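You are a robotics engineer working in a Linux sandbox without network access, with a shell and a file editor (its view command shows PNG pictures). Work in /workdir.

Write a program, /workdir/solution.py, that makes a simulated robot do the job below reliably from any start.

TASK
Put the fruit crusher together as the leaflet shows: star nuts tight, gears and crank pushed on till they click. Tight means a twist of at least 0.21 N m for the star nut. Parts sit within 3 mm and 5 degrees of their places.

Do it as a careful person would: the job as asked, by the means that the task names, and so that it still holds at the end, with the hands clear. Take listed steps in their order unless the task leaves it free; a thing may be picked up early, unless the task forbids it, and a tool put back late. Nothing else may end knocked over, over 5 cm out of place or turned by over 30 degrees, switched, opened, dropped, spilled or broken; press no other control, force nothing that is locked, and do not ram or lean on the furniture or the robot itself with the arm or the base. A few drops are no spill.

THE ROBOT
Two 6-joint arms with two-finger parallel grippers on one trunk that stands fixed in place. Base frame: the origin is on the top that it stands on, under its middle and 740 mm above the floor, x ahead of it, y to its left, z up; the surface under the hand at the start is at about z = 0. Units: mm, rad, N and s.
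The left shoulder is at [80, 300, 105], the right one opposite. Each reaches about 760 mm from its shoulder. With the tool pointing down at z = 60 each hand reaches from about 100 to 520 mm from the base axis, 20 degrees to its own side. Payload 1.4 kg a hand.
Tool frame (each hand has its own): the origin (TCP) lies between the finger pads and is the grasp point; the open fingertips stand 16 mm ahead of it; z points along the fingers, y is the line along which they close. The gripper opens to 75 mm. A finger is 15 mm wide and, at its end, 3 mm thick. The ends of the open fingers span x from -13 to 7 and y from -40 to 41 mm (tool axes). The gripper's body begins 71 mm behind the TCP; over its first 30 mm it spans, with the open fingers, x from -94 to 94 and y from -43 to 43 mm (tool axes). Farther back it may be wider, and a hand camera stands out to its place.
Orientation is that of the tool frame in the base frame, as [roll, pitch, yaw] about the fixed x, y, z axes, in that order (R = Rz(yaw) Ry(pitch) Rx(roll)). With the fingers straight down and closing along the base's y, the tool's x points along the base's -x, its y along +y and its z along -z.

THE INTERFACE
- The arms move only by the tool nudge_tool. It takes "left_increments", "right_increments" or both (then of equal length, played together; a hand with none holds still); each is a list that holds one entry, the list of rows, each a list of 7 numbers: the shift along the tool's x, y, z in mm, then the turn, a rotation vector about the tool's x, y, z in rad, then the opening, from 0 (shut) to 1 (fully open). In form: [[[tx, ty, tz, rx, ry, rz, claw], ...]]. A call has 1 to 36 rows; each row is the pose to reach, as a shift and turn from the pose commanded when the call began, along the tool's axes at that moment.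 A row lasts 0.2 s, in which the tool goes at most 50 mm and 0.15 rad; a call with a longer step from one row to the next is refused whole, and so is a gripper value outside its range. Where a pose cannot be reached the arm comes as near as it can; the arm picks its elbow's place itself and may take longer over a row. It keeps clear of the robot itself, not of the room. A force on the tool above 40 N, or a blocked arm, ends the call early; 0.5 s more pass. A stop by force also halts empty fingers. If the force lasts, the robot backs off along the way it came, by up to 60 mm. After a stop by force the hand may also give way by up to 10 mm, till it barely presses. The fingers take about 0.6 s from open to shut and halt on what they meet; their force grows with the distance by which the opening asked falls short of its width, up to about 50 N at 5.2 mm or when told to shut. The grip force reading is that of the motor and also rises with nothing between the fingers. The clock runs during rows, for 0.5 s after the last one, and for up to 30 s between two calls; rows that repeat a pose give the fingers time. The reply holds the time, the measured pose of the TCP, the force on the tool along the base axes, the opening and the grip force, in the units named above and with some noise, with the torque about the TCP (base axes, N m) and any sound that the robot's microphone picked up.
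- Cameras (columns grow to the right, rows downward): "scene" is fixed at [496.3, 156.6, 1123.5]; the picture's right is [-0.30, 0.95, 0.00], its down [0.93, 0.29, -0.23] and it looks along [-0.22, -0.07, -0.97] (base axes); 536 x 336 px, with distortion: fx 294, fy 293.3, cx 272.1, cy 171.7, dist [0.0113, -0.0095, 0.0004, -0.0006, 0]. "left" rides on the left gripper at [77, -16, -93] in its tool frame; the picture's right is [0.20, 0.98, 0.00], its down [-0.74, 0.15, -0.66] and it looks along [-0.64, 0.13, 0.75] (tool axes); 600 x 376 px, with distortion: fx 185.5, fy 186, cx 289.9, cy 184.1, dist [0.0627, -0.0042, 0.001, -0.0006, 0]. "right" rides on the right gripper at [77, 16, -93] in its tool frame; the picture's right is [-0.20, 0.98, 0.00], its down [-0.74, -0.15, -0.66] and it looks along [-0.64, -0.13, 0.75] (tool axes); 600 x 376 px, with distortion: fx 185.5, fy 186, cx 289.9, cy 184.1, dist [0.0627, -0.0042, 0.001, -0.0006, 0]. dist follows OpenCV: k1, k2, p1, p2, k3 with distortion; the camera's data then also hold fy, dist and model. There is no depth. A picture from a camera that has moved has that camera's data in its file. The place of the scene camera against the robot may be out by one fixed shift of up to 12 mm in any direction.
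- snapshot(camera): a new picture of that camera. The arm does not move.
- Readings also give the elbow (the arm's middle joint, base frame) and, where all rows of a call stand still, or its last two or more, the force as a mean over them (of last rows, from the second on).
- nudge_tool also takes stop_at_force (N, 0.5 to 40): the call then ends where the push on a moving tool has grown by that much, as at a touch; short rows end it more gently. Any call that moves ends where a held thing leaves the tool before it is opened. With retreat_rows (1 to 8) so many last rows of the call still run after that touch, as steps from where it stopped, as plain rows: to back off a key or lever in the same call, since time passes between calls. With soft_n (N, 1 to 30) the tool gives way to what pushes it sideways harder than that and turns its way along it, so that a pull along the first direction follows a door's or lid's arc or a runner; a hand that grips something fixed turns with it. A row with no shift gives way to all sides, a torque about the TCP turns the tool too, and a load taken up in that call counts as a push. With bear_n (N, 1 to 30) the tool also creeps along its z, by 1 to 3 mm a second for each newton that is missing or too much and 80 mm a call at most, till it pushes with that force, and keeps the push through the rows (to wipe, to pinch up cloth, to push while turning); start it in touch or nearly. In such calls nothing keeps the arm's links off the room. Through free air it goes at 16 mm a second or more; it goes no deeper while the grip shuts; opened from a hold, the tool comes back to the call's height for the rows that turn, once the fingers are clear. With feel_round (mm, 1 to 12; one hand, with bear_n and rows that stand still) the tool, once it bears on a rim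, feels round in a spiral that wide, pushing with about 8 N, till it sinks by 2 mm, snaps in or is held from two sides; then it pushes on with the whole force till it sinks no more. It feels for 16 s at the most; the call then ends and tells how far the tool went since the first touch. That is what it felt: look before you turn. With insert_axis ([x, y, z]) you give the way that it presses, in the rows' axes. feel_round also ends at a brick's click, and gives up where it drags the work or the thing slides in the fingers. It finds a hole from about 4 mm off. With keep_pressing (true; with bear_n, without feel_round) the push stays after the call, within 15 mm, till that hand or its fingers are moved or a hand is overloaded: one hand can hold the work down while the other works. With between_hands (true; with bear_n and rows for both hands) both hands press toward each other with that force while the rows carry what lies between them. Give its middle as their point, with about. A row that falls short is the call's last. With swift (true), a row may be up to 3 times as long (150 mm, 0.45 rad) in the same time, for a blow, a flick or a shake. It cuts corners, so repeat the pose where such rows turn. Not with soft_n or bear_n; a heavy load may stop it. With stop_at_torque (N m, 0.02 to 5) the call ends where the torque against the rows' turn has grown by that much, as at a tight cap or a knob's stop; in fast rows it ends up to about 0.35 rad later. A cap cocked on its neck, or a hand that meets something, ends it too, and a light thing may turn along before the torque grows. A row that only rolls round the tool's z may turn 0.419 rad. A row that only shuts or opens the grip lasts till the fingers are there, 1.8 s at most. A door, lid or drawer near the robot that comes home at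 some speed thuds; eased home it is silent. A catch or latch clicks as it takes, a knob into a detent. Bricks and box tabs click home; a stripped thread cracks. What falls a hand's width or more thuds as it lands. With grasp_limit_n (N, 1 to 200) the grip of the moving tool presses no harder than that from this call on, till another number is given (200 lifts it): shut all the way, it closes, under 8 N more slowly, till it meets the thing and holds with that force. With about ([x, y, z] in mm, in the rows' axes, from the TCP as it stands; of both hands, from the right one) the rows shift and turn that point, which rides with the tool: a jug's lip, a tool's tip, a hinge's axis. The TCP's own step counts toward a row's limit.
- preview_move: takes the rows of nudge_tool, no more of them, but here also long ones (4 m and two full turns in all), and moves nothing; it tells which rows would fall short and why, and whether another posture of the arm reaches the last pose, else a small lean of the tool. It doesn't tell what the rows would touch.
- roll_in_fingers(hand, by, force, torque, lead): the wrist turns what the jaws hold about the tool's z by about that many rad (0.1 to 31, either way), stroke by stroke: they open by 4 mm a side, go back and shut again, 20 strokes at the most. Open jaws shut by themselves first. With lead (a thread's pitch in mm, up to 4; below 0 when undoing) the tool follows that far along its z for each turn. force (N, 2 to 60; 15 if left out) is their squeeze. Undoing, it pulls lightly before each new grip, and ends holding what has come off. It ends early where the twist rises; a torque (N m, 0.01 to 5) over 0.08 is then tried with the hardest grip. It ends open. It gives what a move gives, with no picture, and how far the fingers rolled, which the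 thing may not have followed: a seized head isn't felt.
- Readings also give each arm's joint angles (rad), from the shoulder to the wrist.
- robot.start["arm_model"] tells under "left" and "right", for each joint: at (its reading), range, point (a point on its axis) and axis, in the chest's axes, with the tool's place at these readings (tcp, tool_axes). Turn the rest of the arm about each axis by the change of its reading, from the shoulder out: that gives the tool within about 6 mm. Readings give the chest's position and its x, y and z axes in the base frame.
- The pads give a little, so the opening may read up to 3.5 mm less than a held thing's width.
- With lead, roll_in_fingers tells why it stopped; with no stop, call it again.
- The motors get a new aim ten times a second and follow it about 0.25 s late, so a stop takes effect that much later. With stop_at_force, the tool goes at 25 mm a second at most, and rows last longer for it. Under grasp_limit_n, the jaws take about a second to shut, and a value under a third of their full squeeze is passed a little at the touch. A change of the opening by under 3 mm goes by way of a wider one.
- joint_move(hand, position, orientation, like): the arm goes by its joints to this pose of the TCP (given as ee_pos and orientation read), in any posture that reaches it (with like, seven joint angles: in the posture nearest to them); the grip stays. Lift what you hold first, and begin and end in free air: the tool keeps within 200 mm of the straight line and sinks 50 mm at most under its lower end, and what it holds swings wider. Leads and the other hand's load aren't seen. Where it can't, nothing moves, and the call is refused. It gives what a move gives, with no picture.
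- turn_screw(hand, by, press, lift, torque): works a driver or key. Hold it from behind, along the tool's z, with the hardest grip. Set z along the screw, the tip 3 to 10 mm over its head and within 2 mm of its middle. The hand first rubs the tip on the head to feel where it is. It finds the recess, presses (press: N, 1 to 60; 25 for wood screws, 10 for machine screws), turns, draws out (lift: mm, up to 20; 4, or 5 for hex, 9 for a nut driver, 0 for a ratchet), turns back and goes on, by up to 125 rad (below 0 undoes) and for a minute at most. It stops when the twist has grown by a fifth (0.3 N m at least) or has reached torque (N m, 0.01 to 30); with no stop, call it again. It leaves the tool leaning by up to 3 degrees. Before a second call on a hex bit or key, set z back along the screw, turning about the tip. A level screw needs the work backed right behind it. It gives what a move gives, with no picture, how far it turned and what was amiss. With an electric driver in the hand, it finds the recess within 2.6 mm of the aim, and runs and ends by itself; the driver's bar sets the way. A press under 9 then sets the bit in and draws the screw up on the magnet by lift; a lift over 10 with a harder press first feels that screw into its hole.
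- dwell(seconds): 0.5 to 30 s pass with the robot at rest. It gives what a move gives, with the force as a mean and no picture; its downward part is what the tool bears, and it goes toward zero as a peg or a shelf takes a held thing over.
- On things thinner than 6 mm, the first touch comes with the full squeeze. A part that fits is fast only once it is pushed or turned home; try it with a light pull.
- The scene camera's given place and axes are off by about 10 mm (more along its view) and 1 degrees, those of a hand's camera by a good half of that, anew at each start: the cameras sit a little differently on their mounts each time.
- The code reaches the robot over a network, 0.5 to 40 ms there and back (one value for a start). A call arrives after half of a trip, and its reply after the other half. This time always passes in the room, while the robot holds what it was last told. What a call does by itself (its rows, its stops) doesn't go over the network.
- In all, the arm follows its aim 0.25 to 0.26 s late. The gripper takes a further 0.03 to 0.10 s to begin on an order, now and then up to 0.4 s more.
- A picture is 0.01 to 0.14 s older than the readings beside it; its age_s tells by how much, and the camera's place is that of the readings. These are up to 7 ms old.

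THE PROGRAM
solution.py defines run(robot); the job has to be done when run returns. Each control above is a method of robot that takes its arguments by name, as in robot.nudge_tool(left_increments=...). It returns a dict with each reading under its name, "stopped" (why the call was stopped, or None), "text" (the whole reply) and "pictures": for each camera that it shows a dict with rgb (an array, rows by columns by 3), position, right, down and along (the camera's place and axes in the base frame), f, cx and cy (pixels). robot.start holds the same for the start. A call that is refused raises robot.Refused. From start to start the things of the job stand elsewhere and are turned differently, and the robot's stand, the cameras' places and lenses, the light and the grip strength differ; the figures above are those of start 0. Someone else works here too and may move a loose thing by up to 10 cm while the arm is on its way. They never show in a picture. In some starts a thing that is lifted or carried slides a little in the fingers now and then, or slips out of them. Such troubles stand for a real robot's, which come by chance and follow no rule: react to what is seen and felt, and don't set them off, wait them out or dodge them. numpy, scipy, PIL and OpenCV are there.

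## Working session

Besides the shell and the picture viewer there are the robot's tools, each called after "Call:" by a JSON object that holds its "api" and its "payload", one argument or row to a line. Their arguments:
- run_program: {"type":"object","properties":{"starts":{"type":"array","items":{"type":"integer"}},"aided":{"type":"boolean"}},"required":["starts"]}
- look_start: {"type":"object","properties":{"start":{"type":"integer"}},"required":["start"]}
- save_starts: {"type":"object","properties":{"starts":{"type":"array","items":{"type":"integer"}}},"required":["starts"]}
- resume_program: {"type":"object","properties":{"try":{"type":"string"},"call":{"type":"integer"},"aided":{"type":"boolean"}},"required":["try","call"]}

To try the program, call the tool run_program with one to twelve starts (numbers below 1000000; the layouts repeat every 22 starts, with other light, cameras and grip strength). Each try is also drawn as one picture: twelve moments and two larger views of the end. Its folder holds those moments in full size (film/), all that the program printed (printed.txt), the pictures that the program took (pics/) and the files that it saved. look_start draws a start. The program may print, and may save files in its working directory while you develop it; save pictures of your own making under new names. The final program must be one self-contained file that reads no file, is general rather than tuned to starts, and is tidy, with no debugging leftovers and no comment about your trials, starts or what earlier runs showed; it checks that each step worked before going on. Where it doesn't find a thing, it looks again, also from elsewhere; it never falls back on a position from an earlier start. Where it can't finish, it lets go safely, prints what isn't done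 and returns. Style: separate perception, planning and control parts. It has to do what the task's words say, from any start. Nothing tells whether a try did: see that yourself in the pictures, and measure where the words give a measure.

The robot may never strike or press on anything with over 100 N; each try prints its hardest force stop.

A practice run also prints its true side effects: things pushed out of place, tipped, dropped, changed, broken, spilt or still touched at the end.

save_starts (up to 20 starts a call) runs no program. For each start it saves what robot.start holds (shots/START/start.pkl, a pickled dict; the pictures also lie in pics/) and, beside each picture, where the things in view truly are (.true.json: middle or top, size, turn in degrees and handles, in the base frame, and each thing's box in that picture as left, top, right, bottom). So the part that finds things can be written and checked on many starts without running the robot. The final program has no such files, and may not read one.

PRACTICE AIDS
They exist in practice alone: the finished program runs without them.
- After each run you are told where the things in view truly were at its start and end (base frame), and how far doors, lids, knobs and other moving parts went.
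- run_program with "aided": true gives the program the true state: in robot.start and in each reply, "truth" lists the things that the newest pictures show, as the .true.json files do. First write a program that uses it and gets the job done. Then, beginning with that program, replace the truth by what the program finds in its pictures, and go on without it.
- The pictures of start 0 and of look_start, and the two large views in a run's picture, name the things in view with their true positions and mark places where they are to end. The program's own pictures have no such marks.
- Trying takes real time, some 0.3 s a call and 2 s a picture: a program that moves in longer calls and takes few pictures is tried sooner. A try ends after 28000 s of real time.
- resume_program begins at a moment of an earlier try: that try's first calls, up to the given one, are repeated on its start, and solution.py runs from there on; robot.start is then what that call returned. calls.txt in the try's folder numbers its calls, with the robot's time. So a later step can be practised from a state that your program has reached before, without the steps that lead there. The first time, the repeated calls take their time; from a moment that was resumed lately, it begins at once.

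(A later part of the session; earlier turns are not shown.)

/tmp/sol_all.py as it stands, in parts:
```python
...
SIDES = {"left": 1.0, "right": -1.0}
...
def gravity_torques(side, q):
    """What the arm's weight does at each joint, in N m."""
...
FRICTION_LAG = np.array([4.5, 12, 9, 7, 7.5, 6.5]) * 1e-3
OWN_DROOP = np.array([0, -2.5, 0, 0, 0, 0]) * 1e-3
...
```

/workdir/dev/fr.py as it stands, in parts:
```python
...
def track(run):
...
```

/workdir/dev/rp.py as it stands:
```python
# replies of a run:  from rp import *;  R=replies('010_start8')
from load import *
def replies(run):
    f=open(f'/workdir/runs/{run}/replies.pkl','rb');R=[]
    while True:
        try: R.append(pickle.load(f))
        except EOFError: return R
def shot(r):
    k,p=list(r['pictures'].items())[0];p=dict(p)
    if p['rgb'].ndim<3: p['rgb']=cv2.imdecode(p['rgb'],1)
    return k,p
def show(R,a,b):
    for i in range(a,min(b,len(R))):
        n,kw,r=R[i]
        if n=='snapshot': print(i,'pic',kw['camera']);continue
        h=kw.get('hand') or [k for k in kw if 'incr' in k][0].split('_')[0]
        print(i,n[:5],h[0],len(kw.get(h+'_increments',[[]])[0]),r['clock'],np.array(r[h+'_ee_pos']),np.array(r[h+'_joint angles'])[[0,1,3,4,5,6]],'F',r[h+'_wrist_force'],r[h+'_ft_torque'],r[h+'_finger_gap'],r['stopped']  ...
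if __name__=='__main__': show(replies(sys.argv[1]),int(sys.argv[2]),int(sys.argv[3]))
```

```bash
cd /workdir/dev; export OMP_NUM_THREADS=1 OPENBLAS_NUM_THREADS=1
cat > fr2.py <<'E'
from fr import *
np.set_printoptions(precision=1,suppress=True,linewidth=200,formatter={'float':lambda x:f'{x:6.1f}'})
D={}
for run in ['013_start8','013_start7','013_start5','013_start12','013_start13','013_start10','010_start10','010_start5','010_start7','010_start13']:
    T=track(run)[:500]
    for h in SIDES: D[run,h]=[o for o in T if o['h']==h]
pickle.dump(D,open('/workdir/out/fr.pkl','wb'))
for j in range(6):
  print('joint',j+1)
  for (run,h),T in D.items():
    X_=[];y=[]
    for o in T:
        if o['claw']<.2: continue
        A=o['A'][:,j];k=max(len(A)-4,0);d=np.sign(A[-1]-A[k]);dm=(o['m']-o['m0'])[j]
        if abs(A[-1]-A[k])>.004 and dm*d>.004 and len(A)<9:
            X_.append([1,d,gravity_torques(SIDES[h],o['m'])[j],o['m'][j]]);y.append((A[-1]-o['m'][j])*1e3)
    if len(y)>25:
        X_=np.array(X_);y=np.array(y);c0=np.linalg.lstsq(X_[:,:2],y,rcond=None)[0];Xc=X_-X_.mean(0)*[0,0,1,1];c=np.linalg.solve(Xc.T@Xc+np.diag([0,0,.01,.01]),Xc.T@y)
        print('  ',run,h[0],len(y),'c,f',c0,'rms nominal %.1f  c,f %.1f  all %.1f'%(np.sqrt(np.mean((y-1e3*(OWN_DROOP[j]+FRICTION_LAG[j]*X_[:,1]))**2)),np.std(y-X_[:,:2]@c0),np.std(y-Xc@c)),c[2:])
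E
python fr2.py
```

```text
joint 1
   013_start12 r 36 c,f [   0.3    3.7] rms nominal 1.7  c,f 1.5  all 1.4 [   0.0   -3.3]
   013_start13 l 28 c,f [   1.1    3.2] rms nominal 3.6  c,f 3.5  all 3.5 [   0.0    0.8]
   013_start10 r 34 c,f [   1.9    5.5] rms nominal 4.6  c,f 4.0  all 3.6 [   0.0    2.9]
joint 2
   013_start7 r 32 c,f [  -1.6   12.4] rms nominal 3.7  c,f 3.6  all 3.5 [   0.0    1.7]
   013_start5 r 27 c,f [  -2.7   13.2] rms nominal 6.0  c,f 5.9  all 5.0 [  11.2  -79.7]
   013_start12 r 42 c,f [  -0.0   13.7] rms nominal 4.4  c,f 2.5  all 2.3 [   4.5  -24.5]
   013_start13 l 55 c,f [   0.2    7.7] rms nominal 7.0  c,f 5.3  all 4.7 [   1.0   -1.2]
   013_start10 r 55 c,f [  -2.4   11.7] rms nominal 5.4  c,f 5.4  all 5.2 [   2.0   -9.6]
joint 3
   013_start7 r 36 c,f [  -2.2    8.9] rms nominal 4.5  c,f 3.9  all 3.9 [   1.0    2.2]
   013_start12 r 32 c,f [  -4.2    6.9] rms nominal 6.1  c,f 3.7  all 3.6 [  -4.0    3.1]
   013_start13 l 53 c,f [  -1.3    8.8] rms nominal 4.0  c,f 3.8  all 3.4 [  -4.8    2.2]
   013_start10 r 53 c,f [   0.0    9.2] rms nominal 4.9  c,f 4.9  all 4.9 [  -1.5   -2.5]
joint 4
   013_start7 r 36 c,f [   0.4    6.2] rms nominal 3.6  c,f 3.5  all 3.4 [   6.9    8.5]
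   013_start5 r 28 c,f [  -0.2   10.9] rms nominal 6.0  c,f 4.5  all 3.7 [  22.4   10.7]
   013_start12 r 44 c,f [   0.5    6.0] rms nominal 3.7  c,f 3.5  all 3.3 [  19.7   23.8]
   013_start13 l 54 c,f [  -0.1    5.6] rms nominal 3.9  c,f 3.6  all 3.6 [   3.8   -2.2]
   013_start10 r 64 c,f [   1.4    7.8] rms nominal 5.0  c,f 4.8  all 4.5 [   2.2   -5.3]
joint 5
joint 6
   013_start12 r 30 c,f [  -0.5    5.6] rms nominal 3.2  c,f 3.0  all 2.9 [   1.4    1.0]
   013_start13 l 29 c,f [   1.1    5.8] rms nominal 4.1  c,f 4.0  all 4.0 [  -0.6   -0.7]
   013_start10 r 38 c,f [  -1.3    6.9] rms nominal 4.3  c,f 4.1  all 4.1 [  32.3    0.1]
```

```bash
cd /workdir; ls; wc -l src/*.py dev/harness.py; cat src/a_geometry.py src/b_solids.py
```

```text
dev
out
pics
runs
shots
solution.py
src
start0
   151 src/a_geometry.py
   183 src/b_solids.py
   128 src/c_models.py
   189 src/d_kinds.py
    88 src/e_kinematics.py
   158 src/f_belief.py
    87 src/g_world.py
   250 src/h_pictures.py
   101 src/i_eyes.py
   108 src/j_finding.py
   122 src/k_space.py
   255 src/l_plans.py
   166 src/m_arms.py
   137 src/n_handling.py
    91 src/o_mounting.py
    39 src/o_nuts.py
     6 src/p_scout.py
    59 src/q_job.py
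   134 dev/harness.py
  2452 total
"""Assembles the fruit crusher: dish, bearings, rollers, hopper, star nuts, gears, crank."""
import functools
import itertools
import math
from dataclasses import dataclass, field

import cv2
import numpy as np
from scipy.sparse.csgraph import dijkstra
from scipy.spatial.transform import Rotation

cv2.setNumThreads(1)

# ======================================================================
# Geometry: poses are 4 x 4 matrices, lengths are mm, angles are rad
# ======================================================================

X, Y, Z = np.eye(3)
PI = math.pi
DEG = PI / 180


def unit(v):
    v = np.asarray(v, float)
    return v / np.maximum(np.linalg.norm(v, axis=-1, keepdims=True), 1e-12)


def norm(v):
    return float(np.linalg.norm(v))


def wrap(angle, period=2 * PI):
    return (angle + period / 2) % period - period / 2


def pose(rotation=None, position=(0, 0, 0)):
    t = np.eye(4)
    if rotation is not None:
        t[:3, :3] = rotation
    t[:3, 3] = position
    return t


def shift(x=0.0, y=0.0, z=0.0):
    return pose(None, (x, y, z))


def turn(vector):
    return pose(cv2.Rodrigues(np.asarray(vector, float))[0])


def turn_about(axis, angles):
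    """Turns about axis number 0, 1 or 2: one pose for each of the angles."""
    i, j = (axis + 1) % 3, (axis + 2) % 3
    t = np.zeros(np.shape(angles) + (4, 4))
    t[..., axis, axis] = t[..., 3, 3] = 1
    t[..., i, i] = t[..., j, j] = np.cos(angles)
    t[..., j, i] = np.sin(angles)
    t[..., i, j] = -t[..., j, i]
    return t


rot_x, rot_y, rot_z = (functools.partial(turn_about, axis) for axis in range(3))


def inverse(t):
    return np.linalg.inv(t)


def apply(t, points):
    """The points, moved by a pose or by each of a stack of poses."""
    points = np.asarray(points, float)
    offset = t[..., :3, 3] if points.ndim == 1 else t[..., None, :3, 3]
    return points @ np.swapaxes(t[..., :3, :3], -1, -2) + offset


def rotation_vector(t):
    r = t[:3, :3]
    v = np.array([r[2, 1] - r[1, 2], r[0, 2] - r[2, 0], r[1, 0] - r[0, 1]]) / 2
    sine, cosine = math.sqrt(v @ v), (r[0, 0] + r[1, 1] + r[2, 2] - 1) / 2
    if cosine < -0.9:
        return Rotation.from_matrix(r).as_rotvec()
    return v * (math.atan2(sine, cosine) / sine if sine > 1e-9 else 1.0)


def from_twist(v):
    """The pose that is shifted by v[:3] and turned by the rotation vector v[3:]."""
    t = turn(v[3:])
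    t[:3, 3] = v[:3]
    return t


def to_twist(t):
    return np.concatenate([t[:3, 3], rotation_vector(t)])


def adjoint(t):
    """Carries small twists from the axes of t into the axes that t is given in."""
    r, (x, y, z) = t[:3, :3], t[:3, 3]
    a = np.zeros((6, 6))
    a[:3, :3] = a[3:, 3:] = r
    a[:3, 3:] = np.array([[0, -z, y], [z, 0, -x], [-y, x, 0]]) @ r
    return a


def difference(a, b):
    """Distance and angle between two poses."""
    v = to_twist(inverse(a) @ b)
    return norm(v[:3]), norm(v[3:])


def between(a, b, fraction):
    return a @ from_twist(to_twist(inverse(a) @ b) * fraction)


def moved(t, offset):
    """The pose t (or a stack of them), shifted along the axes that it is given in."""
    t = t.copy()
    t[..., :3, 3] += offset
    return t


def turned(t, vector, about):
    """The pose t, turned by a rotation vector about a point."""
    return shift(*about) @ turn(vector) @ shift(*-np.asarray(about)) @ t


def axes_pose(z, x, position=(0, 0, 0)):
    """The pose with this z axis whose x axis is nearest to x."""
    z = unit(z)
    x = unit(np.asarray(x, float) - z * np.dot(x, z))
    return pose(np.column_stack([x, np.cross(z, x), z]), position)


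def heading(angle):
    return np.array([math.cos(angle), math.sin(angle), 0.0])


def yaw_of(v):
    return math.atan2(v[1], v[0])


def angle_between(a, b):
    return math.acos(np.clip(unit(a) @ unit(b), -1, 1))


def turn_onto(a, b):
    """The shortest rotation vector that takes direction a to direction b."""
    return unit(np.cross(a, b)) * angle_between(a, b)


# ======================================================================
# Shapes: every thing is a union of convex solids
# ======================================================================

class Solid:
    """The convex solid between two polygons with equally many corners.

    A smooth one shows no edges along its side; crispness weighs its edges in a fit.
    """

    def __init__(self, first, second, tint=None, smooth=False, crispness=1.0):
        a, b, n = np.array(first, float), np.array(second, float), len(first)
        self.first, self.second, self.tint, self.crispness = a, b, tint, crispness
        self.corners = np.vstack([a, b])
        a_next, b_next = np.roll(a, -1, 0), np.roll(b, -1, 0)
        normals = unit(np.vstack([np.cross(b_next - a, b - a_next),
                                  np.cross(a - a[0], a_next - a[0]).sum(0),
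                                  np.cross(b - b[0], b_next - b[0]).sum(0)]))
        middles = np.vstack([(a + a_next + b + b_next) / 4, a.mean(0), b.mean(0)])
        self.normals = normals * np.sign(((middles - self.corners.mean(0)) * normals).sum(1))[:, None]
        self.offsets = (self.normals * middles).sum(1)
        side = np.arange(n)
        self.starts, self.ends = np.vstack([a, b, a]), np.vstack([a_next, b_next, b])
        self.faces = np.vstack([np.c_[side, side * 0 + n], np.c_[side, side * 0 + n + 1], np.c_[side, side - 1] % n])
        self.sharp = np.r_[np.ones(2 * n, bool), np.full(n, not smooth)]

    def skin(self, spacing):
        """Points all over the surface, no farther apart than spacing."""
        def patch(p, q, r, s):
            u = np.linspace(0, 1, int(max(norm(q - p), norm(s - r)) / spacing) + 2)[:, None, None]
            v = np.linspace(0, 1, int(max(norm(r - p), norm(s - q)) / spacing) + 2)[:, None]
            return ((p + u * (q - p)) * (1 - v) + (r + u * (s - r)) * v).reshape(-1, 3)

        a, b = self.first, self.second
        sides = [patch(a[i - 1], a[i], b[i - 1], b[i]) for i in range(len(a))]
        caps = [patch(c[i], c[i + 1], c[-1 - i], c[-2 - i]) for c in (a, b) for i in range((len(a) - 1) // 2)]
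        return np.vstack(sides + caps)


def prism(outline, z0, z1, top=None, **look):
    top = outline if top is None else top
    return Solid(np.c_[outline, np.full(len(outline), z0)], np.c_[top, np.full(len(top), z1)], **look)


def rectangle(x0, x1, y0, y1):
    return np.array([[x0, y0], [x1, y0], [x1, y1], [x0, y1]], float)


def rounded(half_x, half_y, radius):
    return np.array([np.array([sx * (half_x - radius), sy * (half_y - radius)]) + radius * heading(a)[:2]
                     for k, (sx, sy) in enumerate(((1, 1), (-1, 1), (-1, -1), (1, -1)))
                     for a in (k + np.array([0, 0.5, 1])) * PI / 2])


def box(x0, x1, y0, y1, z0, z1, **look):
    return prism(rectangle(x0, x1, y0, y1), z0, z1, **look)


def circle(radius, corners):
    a = np.arange(corners) * 2 * PI / corners
    return 2 * radius / (1 + math.cos(PI / corners)) * np.c_[np.cos(a), np.sin(a)]


def cylinder(radius, z0, z1, top_radius=None, at=(0, 0), corners=16, **look):
    return prism(circle(radius, corners) + at, z0, z1, circle(top_radius or radius, corners) + at,
                 smooth=True, **look)


def walls(inner, outer, z0, z1, inner_top=None, outer_top=None, **look):
    """The solids that fill the space between two closed outlines."""
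    inner_top = inner if inner_top is None else inner_top
    outer_top = outer if outer_top is None else outer_top
    return [prism([inner[i - 1], inner[i], outer[i], outer[i - 1]], z0, z1,
                  [inner_top[i - 1], inner_top[i], outer_top[i], outer_top[i - 1]], **look)
            for i in range(len(inner))]


@dataclass
class Edges:
    """Points along edges, with the normals of the two faces that meet at each."""
    points: np.ndarray
    directions: np.ndarray
    normals: np.ndarray
    lengths: np.ndarray
    sharp: np.ndarray
    crispness: np.ndarray
    tints: np.ndarray

    def __getitem__(self, which):
        return Edges(*(values[which] for values in vars(self).values()))

    @staticmethod
    def joined(parts):
        return Edges(*(np.concatenate(values) for values in zip(*(vars(p).values() for p in parts))))

    @staticmethod
    def of_solid(solid, spacing):
        spans = solid.ends - solid.starts
        lengths = np.linalg.norm(spans, axis=1)
        counts = np.maximum(np.round(lengths / spacing), 1).astype(int)
        edge = np.repeat(np.arange(len(spans)), counts)
        fraction = np.concatenate([(np.arange(n) + 0.5) / n for n in counts])
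        return Edges(solid.starts[edge] + fraction[:, None] * spans[edge], unit(spans)[edge],
                     solid.normals[solid.faces][edge], (lengths / counts)[edge], solid.sharp[edge],
                     np.full(len(edge), solid.crispness), np.full(len(edge), TINTS.index(solid.tint)))

    @staticmethod
    def of_hole(x, y, z, radius, facing):
        """The rim of a hole in a face that looks along +z or -z."""
        a = np.arange(16) * PI / 8
        return Edges(np.c_[x + radius * np.cos(a), y + radius * np.sin(a), np.full(16, z)],
                     np.c_[-np.sin(a), np.cos(a), 0 * a], np.tile(facing * Z, (16, 2, 1)),
                     np.full(16, radius * PI / 8), np.ones(16, bool), np.ones(16), np.zeros(16, int))


TINTS = [None, "green", "brass", "white", "black", "red", "grey", "board"]


class Shape:
    """Solids and holes, with edge points for fitting and skin points for clearance."""

    def __init__(self, solids, spacing, holes=()):
        self.solids, self.spacing, self.holes = solids, spacing, holes
        self.corners = np.vstack([s.corners for s in solids])
        self.low, self.high = self.corners.min(0), self.corners.max(0)
        self.middle = (self.low + self.high) / 2
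        self.radius = np.linalg.norm(self.corners - self.middle, axis=1).max()
        self.planes = [np.array([np.c_[s.normals, -s.offsets] for s in solids if len(s.normals) == n], np.float32)
                       for n in sorted({len(s.normals) for s in solids})]

    def _distances(self, points):
        """For each solid, a lower bound of each point's distance to it; below zero inside."""
        columns = np.vstack([points.T, np.ones(len(points))]).astype(np.float32)
        return np.vstack([(planes.reshape(-1, 4) @ columns).reshape(*planes.shape[:2], -1).max(1)
                          for planes in self.planes])

    def outside_by(self, points):
        return self._distances(points).min(0)

    def edges(self):
        """All edges but those that are buried, or are only a seam in a flat face."""
        edges = Edges.joined([Edges.of_solid(s, self.spacing) for s in self.solids])
        first, across = edges.normals[:, 0], np.cross(edges.directions, edges.normals[:, 0])
        filled = sum(self.outside_by(edges.points + 0.2 * (math.cos(a) * first + math.sin(a) * across)) < 1e-3
                     for a in (np.arange(16) + 0.5) * PI / 8)
        alone = (self._distances(edges.points) < 0.05).sum(0) == 1
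        creases = edges[(filled < 15) & (alone | (np.abs(filled - 8) > 1))]
        return Edges.joined([creases] + [Edges.of_hole(*hole) for hole in self.holes])

    @functools.cache
    def skin(self, spacing):
        """Points all over the outside, about that far apart."""
        points = np.vstack([self.corners] + [s.skin(spacing) for s in self.solids])
        points = points[self.outside_by(points) > -0.1]
        return points[np.unique(np.floor(points / (0.7 * spacing)), axis=0, return_index=True)[1]]

    def hides(self, eye, points, margin):
        """Which points lie behind the shape, grown by margin, as seen from the eye."""
        rays = points - eye
        along = np.clip(rays @ (self.middle - eye) / (rays * rays).sum(1), 0, 1)
        near = np.linalg.norm(eye + along[:, None] * rays - self.middle, axis=1) < self.radius + 2 * abs(margin)
        if near.any():
            columns, hit = rays[near].T.astype(np.float32), False
            for planes in self.planes:
                rate = (planes[..., :3].reshape(-1, 3) @ columns).reshape(*planes.shape[:2], -1) + np.float32(1e-7)
                crossing = (margin - planes @ np.append(eye, 1)).astype(np.float32)[..., None] / rate
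                enters = np.where(rate < 0, crossing, 0).max(1)
                leaves = np.where(rate > 0, crossing, 1).min(1)
                hit = hit | (np.maximum(enters, 0) < np.minimum(leaves, 1)).any(0)
            near[near] = hit
        return near

    def edges_seen_from(self, eye):
        """The edges that are in sight, and which of them lie on an outline."""
        edges = self.edges
        facing = np.einsum("nkj,nj->nk", edges.normals, eye - edges.points) > 0
        outline = facing[:, 0] != facing[:, 1]
        index = np.flatnonzero(outline | (edges.sharp & facing[:, 0]))
        index = index[~self.hides(eye, edges.points[index], -0.08)]
        return edges[index], outline[index]
```

```bash
cd /workdir; cat src/c_models.py src/d_kinds.py
```

```text
# ======================================================================
# Models of the crusher's parts and of the hands
# ======================================================================

BOARD_TOP = 12.0
WALL_MIDDLE, WALL_TOP, SLOT_FLOOR, SLOT_X = 56.15, 104.3, 69.0, 22.0
STUD_X, STUD_TOP, AXLE_HEIGHT, PLATE = 95.0, 116.0, 82.0, 2.0
COLLAR, SHORT_END, LONG_END = 68.0, 88.0, 107.0
NUT_WIDTH, NUT_TOP, PITCH = 29.6, 23.0, 1.0
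SIGNS = (1, -1)


def span(sign, a, b):
    return sorted((sign * a, sign * b))


def frame_shape():
    """x runs along the frame, y toward the side of the gears."""
    solids = [box(-108, 108, -75, 75, 0, 7, tint="green")]
    for s in SIGNS:
        y = span(s, 50.3, 62)
        solids += [box(-105.3, 105.3, *y, 7, SLOT_FLOOR, tint="green"),
                   box(*span(s, 85, 105.3), -50.3, 50.3, 94, WALL_TOP, tint="green"),
                   box(*span(s, 68.5, 72.5), -50.3, 50.3, 7, 13, tint="green"),
                   cylinder(3.15, WALL_TOP, STUD_TOP, at=(s * STUD_X, 0), corners=12)]
        solids += [box(*x, *y, SLOT_FLOOR, WALL_TOP, tint="green")
                   for x in ((-105.3, -32.65), (-11.35, 11.35), (32.65, 105.3))]
    return Shape(solids, 3.0)


def board_shape():
    """The origin lies in the middle of the top. The far edge does not stand out from the table's rim."""
    shape = Shape([box(-165, 165, -430, 430, -BOARD_TOP, 0, tint="board")], 8.0)
    shape.edges = shape.edges[shape.edges.points[:, 0] < 160]
    return shape


def dish_shape():
    solids = walls(rounded(59.7, 40, 3.5), rounded(62.2, 42.5, 6), 0, 36, rounded(62.5, 43.5, 3.5),
                   rounded(65, 46, 6), tint="white", smooth=True)
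    return Shape(solids + [prism(rounded(59.7, 40, 3.5), 0, 2.5, tint="white", smooth=True, crispness=0.2)], 2.5)


def bearing_shape():
    """x runs through the fork, z up along its prongs."""
    solids = [box(-8.6, 8.6, -5.4, 5.4, 0, 8, tint="brass")]
    for s in SIGNS:
        prong = [(s * 5.4, 0), (s * 10, 0), (s * 10, 34), (s * 7.8, 34), (s * 5.4, 31)]
        solids.append(Solid([(-8.6, y, z) for y, z in prong], [(8.6, y, z) for y, z in prong], tint="brass"))
        solids += [box(*span(k, 6.5, 8.6), *span(s, 10, 13.1), 0, 34, tint="brass") for k in SIGNS]
    return Shape(solids, 1.2)


def roller_shape(tint, end):
    """z runs from the middle toward the drive end."""
    return Shape([cylinder(19.8, -46.5, 46.5, corners=24, tint=tint, crispness=0.6),
                  cylinder(5, -67, -46.5, corners=12), cylinder(5, 46.5, end, corners=12),
                  cylinder(6.7, COLLAR - 2, COLLAR, corners=12, crispness=0.3)], 1.6)


def hopper_shape():
    def outline(x, y):
        return rectangle(-x, x, -y, y)

    throat = outline(33.8, 43.5)
    solids = walls(throat, outline(107, 61.6), 0, PLATE, tint="grey")
    solids += walls(throat, outline(36.3, 46), PLATE, 68, outline(53.8, 65.7), outline(56.3, 68.2), tint="grey")
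    return Shape(solids, 3.0, [(s * STUD_X, 0, PLATE, 4.5, 1) for s in SIGNS])


def nut_shape():
    """The origin lies at the mouth of the thread; a lobe points along x."""
    lobes = [cylinder(5.5, 10.7, 23, at=9.5 * heading(k * PI / 3)[:2], corners=12, tint="black") for k in range(6)]
    return Shape([cylinder(9.2, 0, 10.7, tint="brass"), cylinder(13.3, 10.7, 23, corners=12, tint="black")] + lobes,
                 1.2, [(0, 0, 0, 3.3, -1)])


def gear_shape(tint):
    """The origin lies at the mouth of the bore on the flat side; z points to the hub."""
    return Shape([cylinder(21.8, 0, 8, corners=24, tint=tint, crispness=0.5), cylinder(11, 8, 20, tint=tint)],
                 1.3, [(0, 0, 20, 5.2, 1), (0, 0, 0, 5.2, -1)])


def crank_shape():
    """The origin lies at the mouth of the bore; x points along the arm, z along the handle."""
    handle = [cylinder(r0, z0, z1, r1, at=(58, 0)) for r0, z0, z1, r1 in
              ((7, 23.5, 30, 9.5), (9.5, 30, 56, 9.5), (9.5, 56, 62, 6))]
    arm = prism(rounded(38.2, 8.9, 2.5) + (28.8, 0), 16.5, 23.5, tint="red", smooth=True)
    return Shape([cylinder(10, 0, 16.5), arm] + handle, 1.4, [(0, 0, 0, 5.2, -1)])


def finger_solids(sign, gap):
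    """One finger in the tool's axes, from rows of: z, far edge, inner face, outer face."""
    rows = ((16, -3.6, -0.4, 2.9), (4, -17.3, 0.3, 5.0), (-5, -25.5, 0.8, 6.5), (-12, -31.7, 1.2, 8.3),
            (-35, -52, 2.5, 17.9), (-60.7, -76, 3.9, 28.6), (-71, -76, 3.9, 28.6))
    cuts = [[(x, sign * (gap / 2 + y), z) for x, y in ((far, inner), (5.8, inner), (5.8, outer), (far, outer))]
            for z, far, inner, outer in rows]
    return [Solid(a, b, tint="black") for a, b in zip(cuts, cuts[1:])]


def open_fingers_shape():
    """Both fingers, fully open, with only the edges that the hand's own camera sees well."""
    shape = Shape(finger_solids(1, FULL_GAP) + finger_solids(-1, FULL_GAP), 1.5)
    edges = Edges.joined([Edges.of_solid(s, 1.5) for s in shape.solids])
    x, z = edges.points[:, 0], edges.points[:, 2]
    shape.edges = edges[((np.abs(edges.directions[:, 2]) > 0.3) | (z > 15.9)) & (z > np.where(x > 0, -60, -35))]
    return shape


def palm_shape():
    return Shape([box(-94, 6, -46, 46, -100, -71), box(-76, 6, -40, 40, -71, -66),
                  cylinder(34, -170, -100, at=(-44, 0), corners=8)], 5.0)


def camera_shape(side):
    stalk = Solid([(-12, y, z) for y, z in rectangle(-5, 5, -120, -110)],
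                  [(80, y - 16 * side, z) for y, z in rectangle(-5, 5, -113, -103)])
    return Shape([stalk, cylinder(21, -122, -80, at=(85, -17 * side), corners=8)], 4.0)


FULL_GAP = 75.0
FINGERS = [Shape(finger_solids(s, 0), 1.6) for s in SIGNS]
PALM = palm_shape()
BLOCK = Shape([box(92, 118, 337, 363, 0, 14)], 3.0)
LINK_SHAPES = {1: Shape([box(-38, 38, -45, 45, -35, 300)], 20.0), 2: Shape([box(-95, -15, -38, 38, 0, 280)], 20.0),
               3: Shape([box(-80, 35, -38, 38, 10, 110)], 20.0)}


# ======================================================================
# The kinds of parts: how each may lie, and how it may be held
# ======================================================================

PAD = np.array([(5.8, 0, 16), (-3.6, 0, 16), (-17.3, 0, 4), (-31.7, 0, -12), (5.8, 0, -12)])
PAD_MIDDLE = np.array([-4, 0, 5])


@dataclass
class Grip:
    """The tool's pose in a part's axes; only some grips are fit for mounting the part.

    leeway is by how much the hand may seem to graze things with it.
    """
    tool: np.ndarray
    width: float
    cost: float
    mounts: bool
    leeway: float = 0.0


def grid(xs, ys, zs):
    return np.stack(np.meshgrid(xs, ys, zs, indexing="ij"), -1).reshape(-1, 3).astype(float)


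def pinches(patch, across, width, down, degrees, fences=(), mounts=True, cost=0.0):
    """Grips that close along across and cover the patch as well as the fences allow.

    The fingers come along down, turned about across by each of the degrees. A fence (n, d) keeps them at n.p >= d.
    """
    middle, offsets = patch.mean(0), grid(np.arange(-18, 6), 0, np.arange(-6, 19))
    grips = []
    for sign, angle in itertools.product(SIGNS, degrees):
        axes = turn(unit(across) * angle * DEG) @ axes_pose(down, np.cross(sign * np.asarray(across), down))
        x, _, z = np.moveaxis((patch - middle) @ axes[:3, :3] + offsets[:, None], -1, 0)
        inside = np.min([5.8 - x, 16 - z, 0.66 * (x + 3.6) + 0.75 * (16 - z), z + 12], axis=0)
        misses = 1 - np.clip(inside / 2.5, 0, 1).mean(1) + 0.004 * np.linalg.norm(offsets - PAD_MIDDLE, axis=1)
        corners = middle + (PAD - offsets[:, None]) @ axes[:3, :3].T
        for normal, least in fences:
            misses[(corners @ normal).min(1) < least] = 9
        best = misses.argmin()
        if misses[best] < 0.7:
            grips.append(Grip(moved(axes, middle) @ shift(*-offsets[best]), width, cost + 4 * misses[best], mounts))
    return grips


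def wall_pinches(rim, outward, slope, depth, places):
    """Grips on a thin wall that leans outward by slope, at places along its rim."""
    along, down = np.cross(Z, outward), -unit(Z + math.tan(slope) * outward)
    patch = rim + grid((-6, 0, 6), np.linspace(2, depth, 4), 0)[:, :2] @ np.array([along, down])
    return [grip for place in places
            for grip in pinches(patch + place * along, np.cross(down, along), 2.5, down, range(-30, 31, 15),
                                [(-down, -down @ rim - depth - 5)], cost=abs(place) / 60)]


@dataclass(eq=False)
class Kind:
    """What is known of a thing beforehand. The first of its rests is the one that it is put down in."""
    name: str
    shape: Shape
    tint: str = None
    symmetry: int = 1
    rests: tuple = (np.eye(4),)
    grips: list = ()
    weight: float = 0.3
    teeter: float = 0.0

    @property
    def small(self):
        return self.shape.radius < 40

    @property
    def patch_area(self):
        """The least and the most of the ground that the thing's tint may cover in a picture."""
        x, y, z = np.sort(self.shape.high - self.shape.low)
        return (0.1 if self.tint in ("grey", "red") else 0.2) * y * z, 3.5 * (x + y) * z

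    @property
    def patch_offset(self):
        """How far that patch's middle may lie from the thing's, as a share of its radius."""
        return 0.8 if self.tint == "grey" else 0.45

    @property
    def round(self):
        return self.symmetry > 12

    @property
    def symmetries(self):
        return rot_z(np.arange(self.symmetry) * 2 * PI / self.symmetry)

    def standing(self, rotation, x, y, z):
        """The pose with this rotation in which the thing's middle is over x, y and its foot at z."""
        middle, foot = apply(rotation, self.shape.middle), apply(rotation, self.shape.corners)[:, 2].min()
        return moved(rotation, (x - middle[0], y - middle[1], z - foot))

    def at_rest(self, placed, z):
        """The pose in which the thing comes to rest when it is let go on a level surface."""
        ups = placed[:3, :3] @ np.array([(rest @ s)[2, :3] for rest in self.rests for s in self.symmetries]).T
        rotation = turn(turn_onto(ups[:, ups[2].argmax()], Z)) @ pose(placed[:3, :3])
        return self.standing(rotation, *apply(placed, self.shape.middle)[:2], z)


def steps(first, last):
    return np.arange(first, last + 1, 7.5)


def bearing_kind():
    faces, flanges = grid(0, (-8, 8), (16, 21, 26, 31)), grid((-7.5, 7.5), 0, (8, 14, 20, 26))
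    grips = (pinches(faces, X, 17.2, -Z, steps(-45, 45), [(Z, 4)])
             + pinches(grid(0, (-8, 8), (8, 14, 20, 26)), X, 17.2, -Z, steps(-90, -30), [(Z, 3), (Y, -10.5)], cost=0.3)
             + pinches(flanges + 6 * Z, Y, 26.2, -Z, steps(-30, 30), [(Z, 5)], mounts=False)
             + pinches(flanges, Y, 26.2, -Z, steps(30, 90), [(Z, 3), (X, -6.3)], mounts=False))
    return Kind("bearing", bearing_shape(), "brass", 2, (np.eye(4), rot_y(PI / 2), rot_x(PI / 2), rot_x(PI)),
                grips, 0.6, 14 * DEG)


def roller_kind(tint, end):
    grips = [grip for depth in (2.5, 5.5)
             for grip in pinches(grid(0, (-depth, depth), (-2, 3, 8)), X, 39.6, -Y, range(-45, 46, 15),
                                 [(Y, -depth - 5)], cost=1.5 / depth)]
    return Kind(tint + " roller", roller_shape(tint, end), tint, 36, (rot_x(PI / 2),), grips, 2.0)


def nut_kind():
    knob = grid(0, (-2, 2), (13, 16, 19, 22))
    grips = (pinches(knob, X, NUT_WIDTH, -Z, steps(-45, 45), [(Z, 4)])
             + pinches(knob, X, NUT_WIDTH, -Z, range(-45, 46, 15), [(Z, 14.5)])
             + pinches(knob, X, NUT_WIDTH, -Z, steps(-90, -30), [(Z, 2.5), (Y, -11)], mounts=False)
             + pinches(knob, X, NUT_WIDTH, -Z, steps(-150, -90), [(-Z, -20.5), (Y, -11)], mounts=False))
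    return Kind("star nut", nut_shape(), "black", 6, (np.eye(4), rot_x(92 * DEG), rot_x(69 * DEG), rot_x(PI)),
                grips, 0.3, 20 * DEG)


def gear_kind(tint):
    grips = pinches(grid(0, (-2, 2), (11, 13, 15, 17, 19)), X, 22, -Z, steps(0, 60), [(Z, 9.3)])
    return Kind(tint + " gear", gear_shape(tint), tint, 24, (np.eye(4), rot_x(PI)), grips, 0.2)


def crank_kind():
    grips = pinches(grid((-2, 2), 0, (7, 10, 13, 16)), Y, 20, -Z, steps(-75, 0), [(Z, 2.5)])
    for sign in SIGNS:
        grips += pinches(grid(58, (-2, 2), (36, 42, 48, 54)), X, 19, -Z, sign * steps(30, 90),
                         [(Z, 26), (-sign * Y, -7.3)], mounts=False)
    return Kind("crank", crank_shape(), "red", 1, (rot_y(14 * DEG), rot_x(PI / 2), rot_x(-PI / 2)),
                grips, 0.5, 14 * DEG)


BOARD = Kind("board", board_shape())
FRAME = Kind("frame", frame_shape(), "green", 2)
DISH = Kind("pulp dish", dish_shape(), "white", 2, weight=0.8,
            grips=wall_pinches(np.array([63.7, 0, 36]), X, 4.5 * DEG, 9, (-15, 0, 15)))
HOPPER = Kind("hopper", hopper_shape(), "grey", 2, weight=2.5,
              grips=wall_pinches(np.array([55, 0, 68]), X, 16.9 * DEG, 19, (0,))
              + wall_pinches(np.array([0, 67, 68]), Y, 18.6 * DEG, 19, (0,)))
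BEARING, NUT, CRANK = bearing_kind(), nut_kind(), crank_kind()
WHITE_ROLLER, BLACK_ROLLER = roller_kind("white", LONG_END), roller_kind("black", SHORT_END)
WHITE_GEAR, BLACK_GEAR = gear_kind("white"), gear_kind("black")


@dataclass(eq=False)
class Seat:
    """Where a part belongs, in the frame's axes; it gets there from travel away, along -outward."""
    name: str
    kind: Kind
    local: np.ndarray
    outward: np.ndarray
    travel: float
    part: object = None

    @property
    def clicks(self):
        return self.outward[1] > 0.5


def leaflet():
    """The seats, in the leaflet's order."""
    level = rot_x(-PI / 2)
    seats = [Seat("pulp dish", DISH, shift(z=7), Z, WALL_TOP - 7)]
    seats += [Seat("bearing", BEARING, shift(x * SLOT_X, y * WALL_MIDDLE, SLOT_FLOOR) @ rot_z(PI / 2),
                   Z, WALL_TOP - SLOT_FLOOR) for y in SIGNS for x in SIGNS]
    seats += [Seat(kind.name, kind, shift(x * SLOT_X, 0, AXLE_HEIGHT) @ level, Z, 40)
              for x, kind in ((1, WHITE_ROLLER), (-1, BLACK_ROLLER))]
    seats += [Seat("hopper", HOPPER, shift(z=WALL_TOP), Z, STUD_TOP - WALL_TOP)]
    seats += [Seat("star nut", NUT, shift(x * STUD_X, 0, WALL_TOP + PLATE), Z, STUD_TOP - WALL_TOP - PLATE)
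              for x in (-1, 1)]
    seats += [Seat(kind.name, kind, shift(x * SLOT_X, COLLAR, AXLE_HEIGHT) @ level, Y, end - COLLAR)
              for x, kind, end in ((1, WHITE_GEAR, LONG_END), (-1, BLACK_GEAR, SHORT_END))]
    return seats + [Seat("crank", CRANK, shift(SLOT_X, COLLAR + 20, AXLE_HEIGHT) @ level @ rot_z(PI / 2),
                         Y, LONG_END - COLLAR - 20)]
```

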